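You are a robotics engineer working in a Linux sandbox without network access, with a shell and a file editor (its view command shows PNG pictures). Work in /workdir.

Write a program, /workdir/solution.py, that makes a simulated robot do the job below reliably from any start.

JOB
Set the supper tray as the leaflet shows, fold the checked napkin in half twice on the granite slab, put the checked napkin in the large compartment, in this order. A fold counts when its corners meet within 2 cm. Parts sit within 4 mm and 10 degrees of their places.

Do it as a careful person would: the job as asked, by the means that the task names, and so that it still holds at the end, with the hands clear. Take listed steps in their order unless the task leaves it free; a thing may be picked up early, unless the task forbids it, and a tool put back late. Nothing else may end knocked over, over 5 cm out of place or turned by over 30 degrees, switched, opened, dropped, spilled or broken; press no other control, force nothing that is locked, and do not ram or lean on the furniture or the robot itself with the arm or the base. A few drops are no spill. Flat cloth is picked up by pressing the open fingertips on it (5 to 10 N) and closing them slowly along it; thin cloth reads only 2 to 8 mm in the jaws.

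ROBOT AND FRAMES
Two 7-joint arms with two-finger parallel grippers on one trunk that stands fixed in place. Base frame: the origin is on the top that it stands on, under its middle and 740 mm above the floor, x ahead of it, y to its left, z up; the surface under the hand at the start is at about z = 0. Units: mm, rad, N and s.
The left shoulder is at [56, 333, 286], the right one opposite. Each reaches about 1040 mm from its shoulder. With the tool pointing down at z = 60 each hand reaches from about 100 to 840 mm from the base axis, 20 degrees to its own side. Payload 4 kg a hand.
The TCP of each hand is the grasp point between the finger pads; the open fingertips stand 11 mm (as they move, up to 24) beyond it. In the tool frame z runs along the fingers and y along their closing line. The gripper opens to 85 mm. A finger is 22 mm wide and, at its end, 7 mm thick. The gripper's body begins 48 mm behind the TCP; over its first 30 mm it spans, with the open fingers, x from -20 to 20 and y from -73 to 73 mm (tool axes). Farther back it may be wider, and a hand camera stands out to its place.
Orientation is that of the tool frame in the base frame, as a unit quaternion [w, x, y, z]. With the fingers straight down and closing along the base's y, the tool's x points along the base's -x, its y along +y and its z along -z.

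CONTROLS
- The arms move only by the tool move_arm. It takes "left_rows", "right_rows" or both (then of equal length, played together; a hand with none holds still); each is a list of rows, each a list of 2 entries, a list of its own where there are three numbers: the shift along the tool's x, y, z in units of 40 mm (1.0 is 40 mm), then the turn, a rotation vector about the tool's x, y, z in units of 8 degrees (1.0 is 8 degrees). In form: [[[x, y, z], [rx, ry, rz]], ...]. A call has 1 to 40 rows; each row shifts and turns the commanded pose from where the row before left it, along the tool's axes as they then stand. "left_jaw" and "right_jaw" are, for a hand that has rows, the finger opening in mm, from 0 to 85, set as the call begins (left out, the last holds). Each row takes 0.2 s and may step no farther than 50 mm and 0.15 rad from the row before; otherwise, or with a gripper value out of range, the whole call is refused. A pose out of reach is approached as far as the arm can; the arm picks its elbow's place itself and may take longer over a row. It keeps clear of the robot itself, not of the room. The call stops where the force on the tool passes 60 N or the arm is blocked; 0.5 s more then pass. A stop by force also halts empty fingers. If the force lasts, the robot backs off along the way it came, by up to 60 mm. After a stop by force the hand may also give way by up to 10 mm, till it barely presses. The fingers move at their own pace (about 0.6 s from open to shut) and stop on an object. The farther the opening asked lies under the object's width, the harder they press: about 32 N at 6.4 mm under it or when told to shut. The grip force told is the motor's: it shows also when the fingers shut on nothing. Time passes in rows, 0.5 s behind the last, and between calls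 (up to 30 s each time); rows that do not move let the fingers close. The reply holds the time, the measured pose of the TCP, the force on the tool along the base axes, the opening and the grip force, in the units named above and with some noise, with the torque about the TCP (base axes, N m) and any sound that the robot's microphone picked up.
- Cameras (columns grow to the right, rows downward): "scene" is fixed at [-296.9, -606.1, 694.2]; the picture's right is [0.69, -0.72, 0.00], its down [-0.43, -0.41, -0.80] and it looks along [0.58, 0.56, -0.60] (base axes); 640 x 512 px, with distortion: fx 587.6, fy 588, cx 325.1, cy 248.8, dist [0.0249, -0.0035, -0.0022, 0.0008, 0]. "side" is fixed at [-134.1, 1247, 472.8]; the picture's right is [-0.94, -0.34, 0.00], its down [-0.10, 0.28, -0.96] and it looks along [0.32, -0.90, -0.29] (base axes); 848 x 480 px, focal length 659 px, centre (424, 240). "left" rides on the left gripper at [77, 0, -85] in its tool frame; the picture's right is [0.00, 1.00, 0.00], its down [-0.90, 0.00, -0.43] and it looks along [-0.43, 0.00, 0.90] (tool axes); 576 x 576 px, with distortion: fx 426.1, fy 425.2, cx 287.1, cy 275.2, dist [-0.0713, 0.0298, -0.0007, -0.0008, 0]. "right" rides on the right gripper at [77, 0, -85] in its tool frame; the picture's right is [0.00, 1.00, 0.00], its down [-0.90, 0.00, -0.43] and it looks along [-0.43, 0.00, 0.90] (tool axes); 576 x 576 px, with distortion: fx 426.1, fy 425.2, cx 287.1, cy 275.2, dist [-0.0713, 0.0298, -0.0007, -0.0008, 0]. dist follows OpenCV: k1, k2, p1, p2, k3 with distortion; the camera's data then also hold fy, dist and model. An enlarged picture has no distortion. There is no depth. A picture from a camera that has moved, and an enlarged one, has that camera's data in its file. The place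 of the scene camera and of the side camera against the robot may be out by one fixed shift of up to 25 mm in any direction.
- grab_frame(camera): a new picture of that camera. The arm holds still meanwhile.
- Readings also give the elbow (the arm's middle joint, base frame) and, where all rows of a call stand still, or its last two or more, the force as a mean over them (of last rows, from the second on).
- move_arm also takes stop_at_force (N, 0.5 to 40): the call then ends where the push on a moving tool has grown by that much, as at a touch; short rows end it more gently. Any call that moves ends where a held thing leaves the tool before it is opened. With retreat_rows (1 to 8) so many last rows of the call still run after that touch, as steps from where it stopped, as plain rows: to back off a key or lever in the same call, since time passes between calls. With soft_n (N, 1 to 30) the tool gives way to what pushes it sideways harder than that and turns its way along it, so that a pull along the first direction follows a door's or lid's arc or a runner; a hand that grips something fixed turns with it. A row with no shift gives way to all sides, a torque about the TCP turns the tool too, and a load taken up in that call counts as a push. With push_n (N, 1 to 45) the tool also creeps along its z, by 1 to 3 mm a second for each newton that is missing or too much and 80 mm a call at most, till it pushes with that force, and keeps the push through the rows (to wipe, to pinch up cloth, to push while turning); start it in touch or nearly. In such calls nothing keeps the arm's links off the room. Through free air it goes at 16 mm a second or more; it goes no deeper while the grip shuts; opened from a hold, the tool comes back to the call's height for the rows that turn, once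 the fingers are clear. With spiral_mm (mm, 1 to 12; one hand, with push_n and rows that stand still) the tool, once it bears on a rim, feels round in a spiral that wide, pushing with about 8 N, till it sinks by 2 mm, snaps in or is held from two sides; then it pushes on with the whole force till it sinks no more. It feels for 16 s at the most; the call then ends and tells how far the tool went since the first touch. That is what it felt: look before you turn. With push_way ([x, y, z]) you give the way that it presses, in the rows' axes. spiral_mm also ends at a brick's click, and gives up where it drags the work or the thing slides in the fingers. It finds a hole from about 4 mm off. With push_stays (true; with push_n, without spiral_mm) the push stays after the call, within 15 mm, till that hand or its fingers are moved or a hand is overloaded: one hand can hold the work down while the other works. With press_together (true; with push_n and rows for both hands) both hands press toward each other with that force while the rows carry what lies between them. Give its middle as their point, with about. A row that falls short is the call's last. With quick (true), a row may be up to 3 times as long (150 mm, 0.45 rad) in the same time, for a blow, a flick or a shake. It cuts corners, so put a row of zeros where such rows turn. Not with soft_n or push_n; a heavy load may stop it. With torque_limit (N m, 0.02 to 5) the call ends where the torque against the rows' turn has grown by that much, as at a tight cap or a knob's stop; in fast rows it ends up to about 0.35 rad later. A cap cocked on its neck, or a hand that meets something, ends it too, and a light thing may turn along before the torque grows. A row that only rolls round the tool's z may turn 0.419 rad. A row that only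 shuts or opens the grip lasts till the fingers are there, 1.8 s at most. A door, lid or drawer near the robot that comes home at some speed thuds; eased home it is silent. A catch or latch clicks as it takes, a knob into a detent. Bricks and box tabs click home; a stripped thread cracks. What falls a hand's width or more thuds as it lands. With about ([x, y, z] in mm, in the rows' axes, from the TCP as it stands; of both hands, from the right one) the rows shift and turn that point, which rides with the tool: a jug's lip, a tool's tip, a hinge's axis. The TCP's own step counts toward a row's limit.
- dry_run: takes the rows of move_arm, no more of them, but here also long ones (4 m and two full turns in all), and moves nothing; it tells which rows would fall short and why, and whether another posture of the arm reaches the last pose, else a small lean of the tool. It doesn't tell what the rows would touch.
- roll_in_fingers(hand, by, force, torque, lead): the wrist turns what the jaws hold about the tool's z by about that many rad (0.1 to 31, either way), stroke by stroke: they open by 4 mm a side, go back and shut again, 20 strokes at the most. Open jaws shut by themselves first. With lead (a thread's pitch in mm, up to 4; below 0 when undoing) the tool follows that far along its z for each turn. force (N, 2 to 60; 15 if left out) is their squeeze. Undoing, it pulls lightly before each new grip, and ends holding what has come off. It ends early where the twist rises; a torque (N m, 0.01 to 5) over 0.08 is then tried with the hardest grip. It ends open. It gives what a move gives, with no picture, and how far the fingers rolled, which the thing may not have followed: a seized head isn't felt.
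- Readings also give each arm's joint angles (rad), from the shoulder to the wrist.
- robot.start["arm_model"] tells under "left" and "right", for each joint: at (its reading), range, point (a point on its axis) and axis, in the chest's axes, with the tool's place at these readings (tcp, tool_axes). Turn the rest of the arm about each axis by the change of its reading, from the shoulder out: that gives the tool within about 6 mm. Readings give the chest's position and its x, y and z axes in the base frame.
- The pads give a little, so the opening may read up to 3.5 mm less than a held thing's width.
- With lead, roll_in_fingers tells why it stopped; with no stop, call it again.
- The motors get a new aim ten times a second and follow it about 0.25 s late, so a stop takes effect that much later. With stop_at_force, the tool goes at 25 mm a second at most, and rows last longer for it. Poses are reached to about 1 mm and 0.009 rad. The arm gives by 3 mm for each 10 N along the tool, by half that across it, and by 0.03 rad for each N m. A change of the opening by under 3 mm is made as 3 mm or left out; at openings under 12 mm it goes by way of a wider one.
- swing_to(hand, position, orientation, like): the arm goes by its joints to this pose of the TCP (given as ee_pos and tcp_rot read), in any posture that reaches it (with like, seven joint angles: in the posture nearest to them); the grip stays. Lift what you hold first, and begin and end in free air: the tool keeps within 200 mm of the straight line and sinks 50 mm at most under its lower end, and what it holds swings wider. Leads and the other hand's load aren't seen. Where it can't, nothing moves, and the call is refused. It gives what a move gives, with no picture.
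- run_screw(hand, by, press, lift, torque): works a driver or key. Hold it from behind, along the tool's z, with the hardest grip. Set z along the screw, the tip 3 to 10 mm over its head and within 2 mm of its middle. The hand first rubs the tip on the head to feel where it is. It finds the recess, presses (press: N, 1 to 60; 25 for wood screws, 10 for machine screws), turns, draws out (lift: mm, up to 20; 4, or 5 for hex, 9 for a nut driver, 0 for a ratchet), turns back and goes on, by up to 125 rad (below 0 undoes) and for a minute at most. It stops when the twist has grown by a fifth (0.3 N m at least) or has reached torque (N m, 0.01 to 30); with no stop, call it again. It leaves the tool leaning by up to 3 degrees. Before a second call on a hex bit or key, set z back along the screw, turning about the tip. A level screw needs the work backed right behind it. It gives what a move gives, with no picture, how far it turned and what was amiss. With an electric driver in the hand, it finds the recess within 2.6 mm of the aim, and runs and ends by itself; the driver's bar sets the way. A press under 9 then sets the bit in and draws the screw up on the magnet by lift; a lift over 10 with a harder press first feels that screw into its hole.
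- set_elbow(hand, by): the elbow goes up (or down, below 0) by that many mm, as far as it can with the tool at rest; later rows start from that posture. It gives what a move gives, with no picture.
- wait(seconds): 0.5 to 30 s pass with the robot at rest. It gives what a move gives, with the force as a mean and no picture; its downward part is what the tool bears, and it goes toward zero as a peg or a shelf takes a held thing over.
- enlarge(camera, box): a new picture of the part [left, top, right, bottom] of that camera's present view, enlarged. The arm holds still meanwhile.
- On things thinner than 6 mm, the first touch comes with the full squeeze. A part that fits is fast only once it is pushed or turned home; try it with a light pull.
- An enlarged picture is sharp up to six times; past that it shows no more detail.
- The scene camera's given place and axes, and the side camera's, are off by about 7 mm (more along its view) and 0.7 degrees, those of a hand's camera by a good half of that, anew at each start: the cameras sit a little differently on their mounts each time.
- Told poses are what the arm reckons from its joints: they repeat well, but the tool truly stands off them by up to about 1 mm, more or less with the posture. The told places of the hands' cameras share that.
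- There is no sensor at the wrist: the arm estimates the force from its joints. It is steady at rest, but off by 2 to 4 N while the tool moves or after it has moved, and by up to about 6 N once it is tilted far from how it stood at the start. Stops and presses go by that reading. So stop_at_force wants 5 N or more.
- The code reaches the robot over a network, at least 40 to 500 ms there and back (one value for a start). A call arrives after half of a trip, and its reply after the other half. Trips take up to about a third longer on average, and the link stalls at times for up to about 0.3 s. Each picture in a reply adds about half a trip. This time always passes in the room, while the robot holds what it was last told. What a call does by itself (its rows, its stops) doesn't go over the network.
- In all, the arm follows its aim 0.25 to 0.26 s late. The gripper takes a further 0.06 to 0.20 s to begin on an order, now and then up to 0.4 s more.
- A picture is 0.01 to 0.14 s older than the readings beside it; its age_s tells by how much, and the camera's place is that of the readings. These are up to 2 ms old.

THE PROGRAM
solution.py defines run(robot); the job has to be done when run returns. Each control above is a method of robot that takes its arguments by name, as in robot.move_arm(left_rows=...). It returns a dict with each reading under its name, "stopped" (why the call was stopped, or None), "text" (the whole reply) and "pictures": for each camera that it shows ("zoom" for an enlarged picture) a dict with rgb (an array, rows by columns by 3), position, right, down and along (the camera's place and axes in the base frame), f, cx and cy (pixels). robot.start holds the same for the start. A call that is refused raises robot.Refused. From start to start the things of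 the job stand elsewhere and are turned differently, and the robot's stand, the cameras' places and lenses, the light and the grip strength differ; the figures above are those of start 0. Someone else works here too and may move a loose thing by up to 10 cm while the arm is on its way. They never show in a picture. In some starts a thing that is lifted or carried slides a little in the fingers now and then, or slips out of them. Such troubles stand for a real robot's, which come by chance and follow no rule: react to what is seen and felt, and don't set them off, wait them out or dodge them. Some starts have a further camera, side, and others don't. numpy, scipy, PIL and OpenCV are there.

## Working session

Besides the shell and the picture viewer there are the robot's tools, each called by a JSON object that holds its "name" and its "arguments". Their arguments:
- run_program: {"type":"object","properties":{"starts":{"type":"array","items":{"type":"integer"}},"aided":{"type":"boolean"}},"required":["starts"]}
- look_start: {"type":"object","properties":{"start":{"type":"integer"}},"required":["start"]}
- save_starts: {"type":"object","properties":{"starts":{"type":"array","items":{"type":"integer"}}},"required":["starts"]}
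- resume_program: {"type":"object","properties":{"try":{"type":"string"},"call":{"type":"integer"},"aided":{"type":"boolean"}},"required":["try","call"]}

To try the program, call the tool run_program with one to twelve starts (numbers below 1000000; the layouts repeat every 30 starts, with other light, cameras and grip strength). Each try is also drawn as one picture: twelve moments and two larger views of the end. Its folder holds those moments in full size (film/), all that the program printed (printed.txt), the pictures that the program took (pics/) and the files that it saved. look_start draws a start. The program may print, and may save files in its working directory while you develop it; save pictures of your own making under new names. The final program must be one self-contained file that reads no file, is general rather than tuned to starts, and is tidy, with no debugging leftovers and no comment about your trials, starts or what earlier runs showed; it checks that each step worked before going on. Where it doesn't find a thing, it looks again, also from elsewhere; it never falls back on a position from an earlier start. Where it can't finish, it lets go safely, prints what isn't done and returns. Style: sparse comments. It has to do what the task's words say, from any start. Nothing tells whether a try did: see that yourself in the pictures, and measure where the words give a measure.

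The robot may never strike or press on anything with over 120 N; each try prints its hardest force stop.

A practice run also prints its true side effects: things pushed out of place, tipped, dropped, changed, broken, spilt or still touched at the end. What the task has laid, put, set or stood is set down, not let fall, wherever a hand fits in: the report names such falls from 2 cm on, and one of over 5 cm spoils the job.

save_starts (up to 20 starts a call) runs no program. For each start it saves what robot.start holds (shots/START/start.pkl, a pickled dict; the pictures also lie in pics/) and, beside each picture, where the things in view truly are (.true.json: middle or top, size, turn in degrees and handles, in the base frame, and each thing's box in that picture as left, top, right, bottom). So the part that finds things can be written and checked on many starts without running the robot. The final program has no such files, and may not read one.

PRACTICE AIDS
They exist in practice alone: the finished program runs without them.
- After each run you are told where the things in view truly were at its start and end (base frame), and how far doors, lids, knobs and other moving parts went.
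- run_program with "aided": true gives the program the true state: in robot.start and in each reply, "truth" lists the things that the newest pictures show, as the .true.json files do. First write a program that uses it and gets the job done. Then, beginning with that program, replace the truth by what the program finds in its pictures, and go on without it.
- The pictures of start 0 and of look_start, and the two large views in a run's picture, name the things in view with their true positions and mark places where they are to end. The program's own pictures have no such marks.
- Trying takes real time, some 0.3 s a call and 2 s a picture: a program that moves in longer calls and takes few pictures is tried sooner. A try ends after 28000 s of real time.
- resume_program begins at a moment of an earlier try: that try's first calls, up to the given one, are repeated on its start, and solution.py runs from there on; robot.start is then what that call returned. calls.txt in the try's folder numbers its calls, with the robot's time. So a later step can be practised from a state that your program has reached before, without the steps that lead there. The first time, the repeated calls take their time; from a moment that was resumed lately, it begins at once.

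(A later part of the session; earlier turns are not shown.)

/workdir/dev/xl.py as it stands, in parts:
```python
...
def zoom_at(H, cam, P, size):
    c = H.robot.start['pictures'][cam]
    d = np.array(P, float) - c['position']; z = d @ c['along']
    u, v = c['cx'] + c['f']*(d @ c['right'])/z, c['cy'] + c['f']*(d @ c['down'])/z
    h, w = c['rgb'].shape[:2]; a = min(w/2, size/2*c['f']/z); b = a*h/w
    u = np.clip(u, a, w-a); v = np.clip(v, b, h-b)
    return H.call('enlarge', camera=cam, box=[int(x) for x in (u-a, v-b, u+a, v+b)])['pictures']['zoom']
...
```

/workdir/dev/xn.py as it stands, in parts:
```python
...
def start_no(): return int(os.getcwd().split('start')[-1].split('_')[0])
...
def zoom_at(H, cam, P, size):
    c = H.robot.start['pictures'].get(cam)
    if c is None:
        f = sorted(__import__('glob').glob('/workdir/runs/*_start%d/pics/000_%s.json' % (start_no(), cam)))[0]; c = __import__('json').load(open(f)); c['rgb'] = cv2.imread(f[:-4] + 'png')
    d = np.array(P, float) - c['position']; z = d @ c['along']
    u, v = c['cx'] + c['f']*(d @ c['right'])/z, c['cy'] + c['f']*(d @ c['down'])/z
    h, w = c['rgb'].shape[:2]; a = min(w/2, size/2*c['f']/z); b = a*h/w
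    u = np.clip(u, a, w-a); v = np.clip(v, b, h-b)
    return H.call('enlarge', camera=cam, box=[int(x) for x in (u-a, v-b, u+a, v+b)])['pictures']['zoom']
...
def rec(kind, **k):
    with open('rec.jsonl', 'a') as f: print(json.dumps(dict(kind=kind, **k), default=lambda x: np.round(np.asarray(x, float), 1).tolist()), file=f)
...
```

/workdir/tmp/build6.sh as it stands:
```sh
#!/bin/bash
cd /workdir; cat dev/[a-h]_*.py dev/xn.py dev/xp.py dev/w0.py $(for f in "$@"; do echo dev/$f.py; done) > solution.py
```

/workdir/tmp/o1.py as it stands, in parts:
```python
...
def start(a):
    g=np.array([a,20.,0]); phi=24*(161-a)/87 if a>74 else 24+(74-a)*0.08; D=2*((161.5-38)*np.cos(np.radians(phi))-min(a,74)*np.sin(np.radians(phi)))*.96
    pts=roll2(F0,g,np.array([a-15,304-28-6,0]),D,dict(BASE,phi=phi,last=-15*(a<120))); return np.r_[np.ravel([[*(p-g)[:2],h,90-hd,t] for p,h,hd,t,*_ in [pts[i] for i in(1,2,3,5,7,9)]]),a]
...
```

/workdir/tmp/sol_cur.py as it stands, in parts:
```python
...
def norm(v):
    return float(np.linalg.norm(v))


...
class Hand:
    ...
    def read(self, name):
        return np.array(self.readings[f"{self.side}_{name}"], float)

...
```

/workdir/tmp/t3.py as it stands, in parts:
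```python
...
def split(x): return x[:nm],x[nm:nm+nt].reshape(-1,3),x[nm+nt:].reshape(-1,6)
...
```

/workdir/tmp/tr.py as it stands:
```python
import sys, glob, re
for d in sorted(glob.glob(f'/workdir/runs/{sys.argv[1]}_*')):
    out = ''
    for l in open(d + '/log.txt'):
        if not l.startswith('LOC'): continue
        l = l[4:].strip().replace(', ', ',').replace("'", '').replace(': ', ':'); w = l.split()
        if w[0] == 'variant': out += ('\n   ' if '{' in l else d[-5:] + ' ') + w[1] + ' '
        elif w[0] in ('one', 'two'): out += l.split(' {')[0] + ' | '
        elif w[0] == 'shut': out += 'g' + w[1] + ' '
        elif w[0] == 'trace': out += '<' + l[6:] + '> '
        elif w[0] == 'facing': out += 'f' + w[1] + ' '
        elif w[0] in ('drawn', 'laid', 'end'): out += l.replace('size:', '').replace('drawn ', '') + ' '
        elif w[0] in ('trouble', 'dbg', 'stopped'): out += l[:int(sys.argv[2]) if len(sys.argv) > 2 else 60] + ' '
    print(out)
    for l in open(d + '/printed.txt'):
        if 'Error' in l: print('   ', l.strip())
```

```bash
cd /workdir; python - <<'EOF'
s=open('dev/xn.py').read()
s=s.replace("    c = H.robot.start['pictures'][cam]\n","    c = H.robot.start['pictures'].get(cam)\n    if c is None:\n        f = sorted(__import__('glob').glob('/workdir/runs/*_start%d/pics/000_%s.json' % (start_no(), cam)))[0]; c = __import__('json').load(open(f)); c['rgb'] = cv2.imread(f[:-4] + 'png')\n")
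open('dev/xn.py','w').write(s)
EOF
sed -i 's/"first":"054"/"first":"056"/' tmp/jobs.json; bash tmp/build6.sh w3; ls runs | tail -3; grep -c "grab_frame" runs/054_start13483/log.txt; grep -E "LOC shut|push_n" runs/054_start13483/log.txt | cut -c1-120
```

```text
053_start13564
054_start13483
055_start13483
0
120.4 move_arm right {'right_rows': 3, 'push_n': 6.5} -> [409.0, -162.5, 24.2] F [1.1, -1.9, 6.7] T [0.09, 0.3, 0.0] gap
126.0 move_arm right {'right_rows': 25, 'push_n': 6.5} -> [405.8, -303.0, 23.2] F [-0.4, 3.0, 8.6] T [0.03, 0.24, -0.01]
153.2 move_arm right {'right_rows': 3, 'push_n': 4.4} -> [390.7, -330.7, 23.7] F [0.2, 0.0, 5.7] T [-0.02, 0.2, -0.17] g
155.2 move_arm right {'right_rows': 7, 'push_n': 4.4} -> [389.6, -366.0, 23.6] F [0.3, 3.2, 4.3] T [-0.24, -0.06, -0.22]
164.2 move_arm right {'right_rows': 3, 'push_n': 4.9} -> [388.8, -365.5, 23.8] F [0.3, -1.5, 4.1] T [0.06, 0.13, -0.17] 
165.5 move_arm right {'right_rows': 4, 'push_n': 4.9} -> [388.7, -366.3, 23.8] F [0.6, 0.9, 5.7] T [-0.19, 0.04, -0.19] 
174.7 move_arm right {'right_rows': 3, 'push_n': 4.8} -> [397.6, -364.4, 24.1] F [0.8, 1.2, 3.8] T [-0.08, 0.17, 0.05] g
176.1 move_arm right {'right_rows': 4, 'push_n': 4.8} -> [397.5, -368.1, 23.7] F [0.3, 3.4, 4.8] T [-0.21, 0.18, -0.08] 
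185.3 move_arm right {'right_rows': 3, 'push_n': 4.5} -> [401.1, -367.0, 23.7] F [-0.7, 0.4, 5.6] T [0.21, -0.04, -0.22]
186.7 move_arm right {'right_rows': 4, 'push_n': 4.5} -> [400.5, -368.8, 23.9] F [-0.1, 2.6, 4.7] T [-0.01, 0.2, -0.01] 
LOC shut 3.6
```

{"name": "resume_program", "arguments": {"try": "053_start13483", "call": 54, "aided": true}}

```text
start 13483: the program ran to its end; ended at 274 s after 90 calls; force stops 0; side effects: none; picture: runs/056_start13483/film.png
truly, at the start (base frame, mm): soup cup middle [270.0, 349.0, 34.0], turned -82.0 degrees; soup cup cover middle [416.0, 380.0, 17.0], turned -92.0 degrees; salt pot middle [472.0, 497.0, 27.0], turned 49.0 degrees; pepper pot middle [510.0, 434.0, 27.0], turned -59.0 degrees; relish dish middle [536.0, 542.0, 16.0], turned -54.0 degrees; beech soup spoon middle [328.0, 483.0, 7.0], turned -88.0 degrees; checked napkin middle [407.0, -205.0, 8.0], its own corners [[244.0, -33.0, 9.0], [237.0, -357.0, 9.0], [560.0, -370.0, 9.0], [567.0, -47.0, 9.0]], 100% lying open; granite slab top [406.0, -205.0, 8.0], turned -91.0 degrees; large compartment top [336.0, 197.0, 6.0], turned -91.0 degrees; empanada middle [457.0, 660.0, 23.0], turned -88.0 degrees; empanada middle [375.0, 661.0, 23.0], turned -97.0 degrees; walnut board middle [375.0, 661.0, 6.0], turned -91.0 degrees; supper tray middle [392.0, 166.0, 9.0], turned -91.0 degrees; empanada middle [293.0, 662.0, 23.0], turned -86.0 degrees; white pizza box inner wall middle [387.0, 799.0, 2.0], turned to 0.0 degrees (shut 90.0, open 0.0); white pizza box right front ear middle [503.0, 850.0, 2.0], turned to -0.0 degrees (shut 90.0, open 0.0)
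truly, at the end (base frame, mm): soup cup middle [270.0, 349.0, 34.0], turned -82.0 degrees; soup cup cover middle [416.0, 380.0, 17.0], turned -92.0 degrees; salt pot middle [472.0, 497.0, 27.0], turned 49.0 degrees; pepper pot middle [510.0, 434.0, 27.0], turned -59.0 degrees; relish dish middle [536.0, 542.0, 16.0], turned -54.0 degrees; beech soup spoon middle [328.0, 483.0, 7.0], turned -88.0 degrees; checked napkin middle [390.0, -287.0, 13.0], its own corners [[483.0, -345.0, 11.0], [469.0, -350.0, 14.0], [461.0, -368.0, 19.0], [453.0, -370.0, 10.0]], 28% lying open; granite slab top [406.0, -205.0, 8.0], turned -91.0 degrees; large compartment top [336.0, 197.0, 6.0], turned -91.0 degrees
truly, parts that move: white pizza box inner wall turns from 90 (shut) to 0 (open) degrees: 0 at the start, 0 to 0 on the way, 0 at the end; white pizza box right front ear turns from 90 (shut) to 0 (open) degrees: -0 at the start, -0 to -0 on the way, -0 at the end
```

{"name": "resume_program", "arguments": {"try": "053_start13483", "call": 54, "aided": true}}

```text
start 13483: the program ran to its end; ended at 333 s after 129 calls; force stops 0; side effects: none; picture: runs/057_start13483/film.png
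truly, at the start (base frame, mm): soup cup middle [270.0, 349.0, 34.0], turned -82.0 degrees; soup cup cover middle [416.0, 380.0, 17.0], turned -92.0 degrees; salt pot middle [472.0, 497.0, 27.0], turned 49.0 degrees; pepper pot middle [510.0, 434.0, 27.0], turned -59.0 degrees; relish dish middle [536.0, 542.0, 16.0], turned -54.0 degrees; beech soup spoon middle [328.0, 483.0, 7.0], turned -88.0 degrees; checked napkin middle [407.0, -205.0, 8.0], its own corners [[244.0, -33.0, 9.0], [237.0, -357.0, 9.0], [560.0, -370.0, 9.0], [567.0, -47.0, 9.0]], 100% lying open; granite slab top [406.0, -205.0, 8.0], turned -91.0 degrees; large compartment top [336.0, 197.0, 6.0], turned -91.0 degrees; empanada middle [457.0, 660.0, 23.0], turned -88.0 degrees; empanada middle [375.0, 661.0, 23.0], turned -97.0 degrees; walnut board middle [375.0, 661.0, 6.0], turned -91.0 degrees; supper tray middle [392.0, 166.0, 9.0], turned -91.0 degrees; empanada middle [293.0, 662.0, 23.0], turned -86.0 degrees; white pizza box inner wall middle [387.0, 799.0, 2.0], turned to 0.0 degrees (shut 90.0, open 0.0); white pizza box right front ear middle [503.0, 850.0, 2.0], turned to -0.0 degrees (shut 90.0, open 0.0)
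truly, at the end (base frame, mm): soup cup middle [270.0, 349.0, 34.0], turned -82.0 degrees; soup cup cover middle [416.0, 380.0, 17.0], turned -92.0 degrees; salt pot middle [472.0, 497.0, 27.0], turned 49.0 degrees; pepper pot middle [510.0, 434.0, 27.0], turned -59.0 degrees; relish dish middle [536.0, 542.0, 16.0], turned -54.0 degrees; beech soup spoon middle [328.0, 483.0, 7.0], turned -88.0 degrees; checked napkin middle [411.0, -292.0, 13.0], its own corners [[342.0, -368.0, 14.0], [338.0, -363.0, 11.0], [339.0, -365.0, 9.0], [355.0, -354.0, 9.0]], 26% lying open; granite slab top [406.0, -205.0, 8.0], turned -91.0 degrees; large compartment top [336.0, 197.0, 6.0], turned -91.0 degrees
truly, parts that move: white pizza box inner wall turns from 90 (shut) to 0 (open) degrees: 0 at the start, 0 to 0 on the way, 0 at the end; white pizza box right front ear turns from 90 (shut) to 0 (open) degrees: -0 at the start, -0 to -0 on the way, -0 at the end
```

```bash
cd /workdir; ls runs | tail -3; python tmp/tr.py 056;  python tmp/tr.py 057
```

```text
055_start13483
056_start13483
057_start13483
13483 13 
   {inset:68,zoom:[4,7]} [-1,-7] [-3,-2] [3,-3] sp 7 t30 {jut:15.9} f-91 g3.6 <1/5/8/3 7/7/29/11 4/9/41/4 3/8/48/3 4/7/44/4 6/7/35/2 10/6/39/3 7/13/9/7 5/10/16/4 3/10/11/5 3/8/13/6> laid [-6,-9] [-19,-12] [-13,-14] sp 22 t27 {off:[-7,-13],[161,164]} 
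   {inset:68,ct:-25,L:2,zoom:[4,7]} [-4,-10] [-16,-15] [-10,-16] sp 22 t26 {jut:16.2} f-91 g2.9 <4/8/11/5 2/8/14/3 15/18/39/30 21/22/42/33 17/18/39/36 17/20/35/33 20/22/33/33 10/12/23/21 1/6/14/17 7/11/39/22 11/11/46/21> laid [-5,-14] [-23,-22] [-25,-30] sp 39 t32 {off:[-11,-12],[163,167]} 
13483 13 
   {edge:4,inset:45,zoom:[4,7]} [7,-1] [2,-4] [3,2] sp 7 t30 {jut:15.5} f-91 g2.9 <2/4/10/41 4/2/9/42 2/3/7/43 2/3/8/42 2/3/8/43 2/3/8/42 2/3/7/42 2/3/7/42 2/3/7/42 3/2/9/41 2/5/9/38> laid [6,-2] [3,-3] [6,13] sp 16 t27 {off:[1,-5],[162,158]} 
   {edge:4,inset:58,zoom:[4,7]} [6,-2] [3,-3] [5,6] sp 9 t31 {jut:16.6} f-91 g10.4 [6,-3] [1,-2] [3,5] sp 9 t30 {jut:19.8} f-91 g4.0 <3/2/12/6 5/3/13/5 3/2/13/4 3/2/13/5 3/2/13/4 3/2/13/5 3/2/13/5 4/2/13/5 4/2/13/5 4/2/13/5 3/2/15/5> laid [5,-4] [5,-2] [15,7] sp 17 t31 {off:[8,-12],[155,161]} 
   {edge:4,inset:50,ct:-20,L:2,zoom:[4,7]} [5,-6] [5,-6] [18,13] sp 23 t31 {jut:15.4} f-91 g4.0 <6/9/12/16 4/9/12/16 6/9/16/14 7/11/16/14 7/10/16/14 7/10/15/14 6/10/15/14 7/10/16/15 6/10/16/14 6/10/13/15 6/11/13/15> laid [5,-4] [3,-3] [14,13] sp 19 t32 {off:[0,-17],[154,159]} 
```

```bash
cd /workdir; python - <<'EOF'
import json,glob,numpy as np
rows=[]
for d in sorted(glob.glob('runs/04[6-9]_*')+glob.glob('runs/05[01]_*')):
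    R=[json.loads(l) for l in open(d+'/rec.jsonl')]; lay=int(d.split('start')[1])%30
    front=lay in (1,6,9,14,16,28,3,4,5,12,22,26,27,29); cur=None
    for r in R:
        if 'K' not in r: continue
        K=np.array(r['K'])
        if r['kind']=='before3': cur=dict(d=d[5:8]+'_'+d[-5:],front=front,jut=r.get('jut'),K0=K,dev=[],gap=None)
        elif cur is None: continue
        elif r['kind']=='shut3': cur['gap']=r['gap']; cur['s']=K
        elif r['kind'] in('up','mid','held3'): cur['dev'].append([int(np.linalg.norm(k-np.median(K,0))) for k in K])
        elif r['kind']=='end':
            sp=lambda K:int(max(np.linalg.norm((a-b)[:2]) for a in K for b in K))
            rows.append((cur['front'],cur['gap'],cur['d'],cur['jut'],int(cur['K0'][3][2]),np.max(cur['dev'],0).tolist() if cur['dev'] else None,sp(cur['K0']),sp(K))); cur=None
for r in sorted(rows,key=lambda r:(r[0],r[1] or 0)): print('FO'[not r[0]],*[str(x).replace(' ','') for x in r[1:]])
EOF
```

```text
O 2.3 051_12960 [9,13,12,3] 9 None 10 10
O 2.3 051_12960 [11,15,13,5] 9 None 10 10
O 2.6 050_12600 [5,9,9,0] 9 [5,5,8,11] 10 8
O 2.6 051_13033 [15,17,14,10] 9 [6,6,23,20] 19 20
O 2.7 048_11912 [19,15,20,11] 8 [12,12,20,15] 9 13
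O 2.7 049_12277 [16,12,22,3] 9 [4,4,13,19] 19 20
O 2.8 049_12311 [9,10,12,3] 9 [7,1,5,10] 10 8
O 2.8 051_12992 [3,7,5,-1] 9 [6,7,9,68] 8 9
O 2.8 051_12992 [11,13,10,3] 9 [6,7,9,42] 10 13
O 2.8 051_12992 [13,15,13,2] 9 [5,5,13,41] 13 14
O 2.8 051_13057 [6,9,10,-2] 9 [3,4,9,30] 12 12
O 2.8 051_13057 [15,15,17,2] 9 [11,12,15,76] 15 15
O 2.8 051_13057 [15,14,15,0] 9 [14,17,15,204] 15 135
O 2.9 050_12632 [4,9,9,-2] 9 [5,6,6,10] 13 9
O 2.9 050_12673 [4,8,8,-3] 9 [2,3,6,87] 12 94
O 2.9 051_13073 [3,8,7,-2] 9 [9,10,13,32] 11 10
O 2.9 051_13073 [12,18,16,9] 8 [3,6,8,30] 10 8
O 2.9 051_13073 [12,14,16,9] 9 [3,5,8,13] 9 9
O 2.9 051_13073 [13,14,15,11] 8 [2,4,8,10] 9 9
O 3.1 049_12313 [14,10,16,3] 9 [6,4,9,16] 15 12
O 3.1 051_13057 [14,17,16,6] 9 [2,2,7,30] 12 16
O 3.2 048_11917 [8,5,6,-1] 9 [2,1,7,10] 9 9
O 3.2 049_12263 [16,11,21,0] 9 [11,8,12,21] 32 29
O 3.2 049_12272 [19,12,20,3] 9 [4,3,11,16] 17 18
O 3.2 050_12623 [4,7,9,-4] 9 [6,4,10,17] 13 12
O 3.2 051_12960 [5,10,9,2] 9 [5,3,6,33] 8 7
O 3.2 051_12960 [10,17,14,9] 8 [3,10,10,18] 8 10
O 3.2 051_12992 [7,10,8,1] 9 [4,2,6,15] 9 10
O 3.3 049_12240 [15,8,19,3] 9 [5,4,13,22] 16 17
O 3.3 051_13033 [13,15,12,11] 8 [5,7,15,10] 10 11
O 3.3 051_13033 [18,19,18,15] 8 [7,9,17,10] 10 13
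O 3.3 051_13033 [16,18,15,12] 8 [2,5,15,11] 13 19
F 2.0 051_12961 [16,20,12,9] 8 None 11 15
F 2.1 051_12963 [18,13,18,6] 9 None 12 11
F 2.1 051_12963 [19,17,18,9] 8 None 11 10
F 2.3 050_12642 [6,20,11,10] 8 [7,27,11,208] 14 44
F 2.3 050_12665 [0,11,3,3] 9 [7,27,14,193] 17 136
F 2.3 050_12682 [4,18,5,9] 9 [9,19,14,11] 16 20
F 2.3 051_12961 [12,17,10,9] 8 None 8 9
F 2.3 051_12963 [19,19,18,11] 8 None 10 9
F 2.3 051_12963 [17,17,16,10] 8 None 9 7
F 2.3 051_12996 [17,23,13,11] 8 None 15 13
F 2.3 051_13025 [18,16,10,4] 9 None 15 14
F 2.7 049_12276 [15,22,13,17] 7 [2,7,11,13] 11 13
F 2.7 051_12961 [12,16,10,9] 8 [4,7,4,57] 8 9
F 2.7 051_12961 [19,24,16,17] 6 [2,4,3,18] 8 10
F 2.7 051_13025 [16,14,11,8] 9 [6,10,9,14] 12 14
F 2.8 048_11881 [10,10,-3,18] 6 [4,6,17,21] 31 31
F 2.8 050_12669 [3,18,6,10] 9 [3,15,15,69] 18 82
F 2.8 051_12994 [19,20,15,17] 6 [3,5,7,14] 12 15
F 2.8 051_12994 [21,24,15,18] 6 [3,6,7,18] 14 15
F 2.8 051_12994 [17,20,8,14] 8 [8,14,9,20] 15 19
F 2.8 051_12994 [17,25,6,11] 8 [13,23,20,22] 19 18
F 2.8 051_13062 [12,17,12,12] 8 [5,9,6,22] 8 10
F 2.8 051_13062 [18,22,18,14] 8 [13,13,32,217] 10 58
F 2.9 049_12305 [18,9,13,7] 9 [13,21,12,19] 33 30
F 2.9 049_12309 [13,4,13,1] 9 [17,22,19,198] 34 125
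F 2.9 051_12996 [15,22,14,16] 7 [8,10,23,33] 10 12
F 2.9 051_12996 [15,23,14,14] 8 [2,6,15,17] 12 15
F 2.9 051_13029 [17,23,15,21] 6 [1,7,4,18] 13 16
F 2.9 051_13029 [17,23,14,17] 7 [1,7,8,16] 16 14
F 2.9 051_13029 [17,26,12,17] 7 [3,10,9,17] 14 15
F 2.9 051_13029 [15,25,10,16] 8 [4,9,7,16] 15 14
F 3.1 050_12601 [4,17,5,8] 9 [4,12,7,24] 14 21
F 3.1 051_12996 [21,28,15,15] 8 [13,19,38,10] 13 26
F 3.2 048_11883 [9,11,7,11] 8 [3,9,7,7] 11 10
F 3.2 048_11914 [10,9,8,9] 8 [2,8,12,9] 11 12
F 3.2 049_12241 [13,7,11,7] 9 [11,23,10,13] 33 29
F 3.2 050_12603 [3,15,6,6] 9 [4,12,6,16] 15 17
F 3.2 050_12636 [5,17,6,9] 9 [2,13,10,9] 14 16
F 3.3 050_12634 [13,18,1,11] 8 [5,10,10,10] 17 19
F 3.5 051_13025 [19,19,11,6] 8 [17,16,43,203] 15 103
F 3.6 048_11949 [13,10,9,12] 8 [4,6,16,17] 17 18
F 3.7 048_11916 [11,14,10,11] 8 [11,11,18,18] 8 12
```

```bash
cd /workdir; ls; wc -l dev/*.py; cat tmp/final.sh tmp/build6.sh
```

```text
dev
old
pics
runs
shots
solution.py
start0
tmp
   450 dev/a_motion.py
   233 dev/b_view.py
    84 dev/c_cloth.py
   235 dev/d_parts.py
   108 dev/e_setting.py
   253 dev/f_table.py
   229 dev/g_napkin.py
    21 dev/h_run.py
    39 dev/kin_test.py
     1 dev/v1.py
    62 dev/w0.py
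     5 dev/w1.py
    30 dev/w2.py
    63 dev/w3.py
    38 dev/x1.py
    69 dev/x10.py
    54 dev/x11.py
    57 dev/x12.py
    54 dev/x13.py
    44 dev/x14.py
    60 dev/x15.py
    66 dev/x16.py
    70 dev/x17.py
    66 dev/x18.py
    64 dev/x19.py
    23 dev/x2.py
     5 dev/x20.py
    51 dev/x21.py
     5 dev/x22.py
    15 dev/x3.py
    15 dev/x4.py
    20 dev/x5.py
    26 dev/x6.py
    31 dev/x7.py
    37 dev/x8.py
    30 dev/x9.py
   192 dev/xl.py
    91 dev/xlib.py
    49 dev/xm.py
   132 dev/xn.py
    49 dev/xp.py
    82 dev/y0.py
    15 dev/y1.py
    21 dev/y2.py
     7 dev/y3.py
     4 dev/y4.py
     6 dev/y5.py
    18 dev/y6.py
   104 dev/yq.py
    54 dev/z0.py
     4 dev/z1.py
     4 dev/z2.py
    24 dev/z3.py
    45 dev/z4.py
     2 dev/z5.py
    16 dev/z6.py
  3632 total
#!/bin/bash
cd /workdir; cat dev/[a-h]_*.py > solution.py
#!/bin/bash
cd /workdir; cat dev/[a-h]_*.py dev/xn.py dev/xp.py dev/w0.py $(for f in "$@"; do echo dev/$f.py; done) > solution.py
```

```bash
cd /workdir; cat dev/g_napkin.py
```

```text
def tips_at(point, facing, flip, tilt=0.0):
    """Shut fingertips at a point, closing along `facing`; with a tilt the wrist goes ahead that way."""
    r = turn(way(facing + 90), tilt) @ tool(facing + flip)
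    return point - TIP * r[:, 2], r


def scoop(foot, inward, jut=10, flip=90, jaw=24, deep=4):
    """The way of a finger that slips under the jutting cloth and lifts it off the slab."""
    r = tips_at(foot, heading(inward), flip, -42)[1]
    cos, sin, _ = way(42)
    low, to_tcp = 7 * sin + 0.5, jaw / 2 * (cos * inward + sin * UP) - reach_of_tips(jaw) * r[:, 2]
    marks = (-jut - 9, 60), (-jut - 9, low), (-1, low), (0, low + 9.5), (deep, low + 9.5)
    return [(at(foot + far * inward, z) + to_tcp, r) for far, z in marks]


class Napkin:
    """Folds the napkin and lays it in the tray. Each time an edge is drawn over the same rim of the slab,
    so that a finger gets under all of its layers."""

    def __init__(self, table):
        self.table, self.room = table, table.room
        self.hand = self.view = self.outline = None
        self.rim = self.inward = self.aside = self.in_front = None
        self.level = CLOTH

    @property
    def centre(self):
        return at(self.outline.centre, 0)

    def look(self, near, distance=470):
        self.table.use(self.hand)
        for turned, farther in ((0, 0), (45, 70), (0, 140)):
            with suppress(Trouble):
                yaws = self.room.tray[2] + turned + np.arange(0, 360, 90)
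                self.view = self.hand.look_at(at(near, self.level), distance + farther, yaws)
                self.outline = see_napkin(self.view, at(near, self.level))
                if self.outline and self.outline.whole:
                    return
                near = self.outline.centre if self.outline else near
        raise Trouble("the napkin wasn't seen whole")

    def expect(self, *sides):
        """Checks the outline's size against these shares of the napkin's side."""
        size = np.sort(self.outline.size)
        if np.abs(size - NAPKIN * np.array(sides)).max() > 18:
            raise Trouble(f"the napkin doesn't lie as it should, it measures {size[0]:.0f} by {size[1]:.0f} mm")

    def corner(self, *ways):
        return at(max(self.outline.corners, key=lambda corner: corner @ sum(ways)), 0)

    def edge(self, near):
        return at(self.outline.edge(near, self.inward), 0)

    def squared(self, direction):
        """The direction of the outline's sides that is nearest to this one."""
        return way(self.outline.yaw + 90 * np.round(wrap(heading(direction) - self.outline.yaw) / 90))

    def see_rim(self, reach):
        view = copy(self.view)
        view.free = view.free.copy()
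        view.hide(self.outline.points)
        self.rim, self.inward = see_rim(view, self.rim, self.inward, reach) or (self.rim, self.inward)

    def survey(self):
        """Looks at the flat napkin and picks the rim: the outer one if the arm reaches it, else the front one."""
        self.hand = self.table.nearest(self.table.slab)[0]
        self.look(self.table.slab, 520)
        self.expect(1, 1)
        far, middle = (way(self.room.tray[2] + a) for a in (0, -90 if self.hand.side == "left" else 90))
        self.in_front = self.hand.chain.stretch(scoop(self.centre - SLAB * middle - 100 * far, middle)[1]) >= 0.6
        self.inward, self.aside = (far, middle) if self.in_front else (middle, far)
        self.rim = self.centre - SLAB * self.inward
        self.see_rim(32)

    def drag(self, point, shift, alongs, spins=(0,)):
        """Draws and turns the cloth with two fingertips that stand in line with one of `alongs`."""
        hand, tip, options = self.hand, CLOTH + reach_of_tips(80), []
        for along, flip, spin in product(alongs, (90, -90), spins):
            path = [(at(point + share * shift, tip + z), tool(heading(along) + flip + share * spin))
                    for share, z in ((0, 45), (0, 3), (0.33, 0), (0.67, 0), (1, 0), (1, 45))]
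            options.append((abs(hand.polar(path[0])[3] - hand.polar(hand.pose)[3]) / 900, path))
        path = self.reach(options, 80)
        hand.move(path[1:2], step=20)
        force = float(np.clip(4 + hand.read("ft_force")[2], 3, 14))
        hand.stay(3, push_n=force)
        for _ in range(3):
            rest = [(at(p, hand.pose[0][2]), r) for p, r in path[2:5]]
            stop = hand.move(rest, step=8, settle=1, push_n=force)
            if not stop or norm(hand.pose[0] - rest[0][0]) > norm(hand.pose[0] - point):
                break
        hand.move([raised(hand.pose, 45)], step=25)

    def reach(self, options, jaw, spare=()):
        """Goes to the beginning of the easiest path, and gives that path."""
        best = self.hand.easiest(options, jaw, ("table", "clutter", *spare))
        if best is None:
            raise Trouble("the napkin is out of reach")
        self.hand.travel(best[1], jaw=jaw)
        return best[1]

    def swivel(self, side, leeway):
        """Turns the cloth till that side of it faces the rim, and takes it to where the rim is reached best."""
        inward, yaw, length = self.inward, self.outline.yaw, self.outline.size.max()

        def strain(spot):
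            poses = (scoop(spot, inward)[1], tips_at(spot + 30 * inward, 0, 0),
                     tips_at(spot + 300 * inward, heading(inward), 0, 20))
            return max(map(self.hand.chain.stretch, poses)) + norm(spot - self.rim) / 1000

        goal = min((self.rim + by * self.aside for by in np.linspace(-leeway, leeway, 9)), key=strain)
        goal, spin = goal + (length / 2 + 15) * inward, wrap(heading(-inward) - heading(self.squared(side)))
        spins = [spin, spin - 360 * np.sign(spin)] if abs(spin) > 135 else [spin]
        self.drag(self.centre, goal - self.centre, [way(yaw), way(yaw + 90)], spins)
        self.look(goal, 330 + length / 2.3)

    def draw_over(self, side, inset, want, press):
        """Draws the cloth till it juts over the rim `inset` from a corner; gives that spot of the rim and the jut."""
        for left in range(4, -1, -1):
            self.see_rim(6)
            inward = self.inward
            corner, other = self.corner(-inward, side), self.corner(-inward, -side)
            grip = self.edge(corner + inset * unit(other - corner))
            jut, spin = (self.rim - grip) @ inward, wrap(heading(inward) - heading(self.squared(inward)))
            if abs(jut - want) < 2 and abs(spin) < 3 or not left:
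                return grip + jut * inward, jut
            point = self.edge((corner + other) / 2) + press * inward
            shift = ((self.rim - point - turn(UP, spin) @ (grip - point)) @ inward - want) * inward
            self.drag(point, shift, [np.cross(UP, inward)], [spin])
            self.look(self.centre + shift - 30 * inward, 520 if self.outline.size.min() > 0.7 * NAPKIN else 470)

    def carry(self, paths, side, inset, jut, press, jaw, gaps, spare=()):
        """Scoops up the edge and takes it along one of `paths`; the fingers' gap tells if all layers are in them."""
        hand = self.hand
        for more in (0, 4, -3, 7, 2):
            path = self.reach(paths(*self.draw_over(side, inset, jut + more, press)), jaw, spare)
            hand.move(path[1:2], step=15, settle=1)
            hand.move(path[2:5], step=3)
            hand.stay(jaw=0)
            if gaps[0] < hand.gap < gaps[1]:
                break
            hand.stay(jaw=jaw)
            hand.move(path[3::-1], step=6)
            self.drag(self.centre, 25 * self.inward, [np.cross(UP, self.inward)])
            self.look(self.centre, 520)
        else:
            raise Trouble("the napkin's edge couldn't be taken")
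        stop = hand.move(path[5:], step=25)
        if stop and norm(hand.pose[0] - path[-1][0]) > 20:
            raise Trouble(f"the arm was stopped with the napkin: {stop}")
        hand.stay(jaw=22)
        p, r = hand.pose
        hand.move([(p + 8 * UP - 12 * r[:, 2], r), (p + 70 * UP - 25 * r[:, 2], r)], step=25)

    def fold_paths(self, side, foot, jut, slant, pivot, rise, short, drift):
        """Ways to turn the edge over. With a slant it is peeled off slantwise, so that its other corner comes along,
        and then swung square about a pivot on the crease. short and drift allow for the bend and for creep."""
        inward = self.inward
        start, target = self.corner(side, -inward), self.corner(side, inward)
        aside = unit(self.corner(-side, -inward) - start + self.corner(-side, inward) - target)
        sign = np.sign(np.cross(inward, aside)[2])
        ahead, slant = sign * np.cross(aside, UP), sign * slant
        pivot = ((target + start - 2 * foot) @ ahead - short) / 2 * ahead + pivot * aside
        drift = ((target - start) @ aside + drift) * aside
        facing, skew = heading(ahead), wrap(heading(ahead) - heading(inward))
        normal = way(facing + slant)
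        marks = [(28 * ahead, 0.6 * rise, 0.4 * slant, -22), (60 * way(facing + slant / 2), rise, 1.1 * slant, 5),
                 (pivot @ normal * normal, rise, 1.8 * slant, 30)]
        for done in np.linspace(0, 1, 7):
            normal = way(facing + slant * (1 - done))
            marks.append(((1.92 + 0.08 * done) * (pivot @ normal) * normal + done * drift, 15 if done else 25,
                          2 * (slant * (1 - done) + skew), min(38, 75 - 45 * done)))
        options = []
        for flip, lean in product((90, -90), (40, 34, 28, 22)):
            path, wanted = scoop(foot, inward, jut, flip), []
            for shift, height, yaw, tilt in marks:
                yaw += heading(inward)
                toward_leaflet = max(way(yaw - self.room.tray[2])[0], 0.1)
                wanted.append(tips_at(at(foot + shift, self.level + height), yaw, flip, min(tilt, lean / toward_leaflet)))
            wanted = subdivide(path[-1], wanted, 50, 0.25)
            eased = [self.hand.chain.eased(pose) for pose in wanted]
            cost = (40 - lean) / 30 + max(norm((a[1] - b[1])[:, 2]) for a, b in zip(wanted, eased))
            options.append((cost, path + eased))
        return options

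    def lay_paths(self, foot, jut):
        """Ways to let the folded napkin hang from its loose edges and trail it into the compartment."""
        chain, inward, box, options = self.hand.chain, self.inward, self.room.on_tray(COMPARTMENT), []
        offset = (foot - self.centre) @ np.cross(UP, -inward)
        for facing, flip in product(self.room.tray[2] + np.array([90, 0, -90]), (90, -90)):
            end = box + 54 * way(facing) + offset * way(facing + 90)
            lift = [chain.eased(tips_at(at(foot + far * inward, z), heading(-inward), flip, tilt))
                    for far, z, tilt in ((15, 60, 35), (45, 120, 20), (90, 195, 0), (110, 255, 0))]
            land = [chain.eased(tips_at(at(end - far * way(facing), z), facing, flip, tilt))
                    for far, z, tilt in ((190, 255, 0), (190, 190, 0), (150, 148, 0), (80, 72, 5), (40, 40, 12),
                                         (12, 22, 22), (0, 14, 28))]
            if min(norm((p - chain.base)[:2]) for p, _ in subdivide(lift[-1], land, 40)) > 190:
                path = scoop(foot, inward, jut, -flip, 40, 12) + lift + land
                options.append((abs(wrap(facing - heading(-inward))) / 400, path))
        return options

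    def first_fold(self):
        self.survey()
        side = -self.aside
        paths = partial(self.fold_paths, side, slant=32, pivot=77, rise=48, short=5, drift=2 if self.in_front else -4)
        self.carry(paths, side, inset=45, jut=10.5, press=35, jaw=24, gaps=(0.8, 3.5))
        self.level = CLOTH + 2
        self.look(self.centre + 80 * self.inward)
        self.expect(0.5, 1)

    def second_fold(self):
        side, (short, drift) = -self.aside, (4, -3) if self.in_front else (13, 3)
        self.swivel(side, 60)
        paths = partial(self.fold_paths, side, slant=0, pivot=0, rise=52, short=short, drift=drift)
        self.carry(paths, side, inset=68, jut=10.5, press=48, jaw=24, gaps=(1.75, 3.8))
        self.look(self.centre + 80 * self.inward, 380)
        self.expect(0.5, 0.5)

    def put_away(self):
        self.table.find_tray(self.hand)
        self.swivel(self.inward, 80)
        self.carry(self.lay_paths, self.aside, inset=58 if self.in_front else 68, jut=17, press=48, jaw=40,
                   gaps=(2.45, 4.2), spare=("tray",))
        box = self.room.on_tray(COMPARTMENT)
        self.look(box, 330)
        self.expect(0.5, 0.5)
        if np.abs((self.outline.corners - box) @ turn(UP, self.room.tray[2]))[:, :2].max() > 108:
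            raise Trouble("the napkin doesn't lie wholly in the compartment")
```

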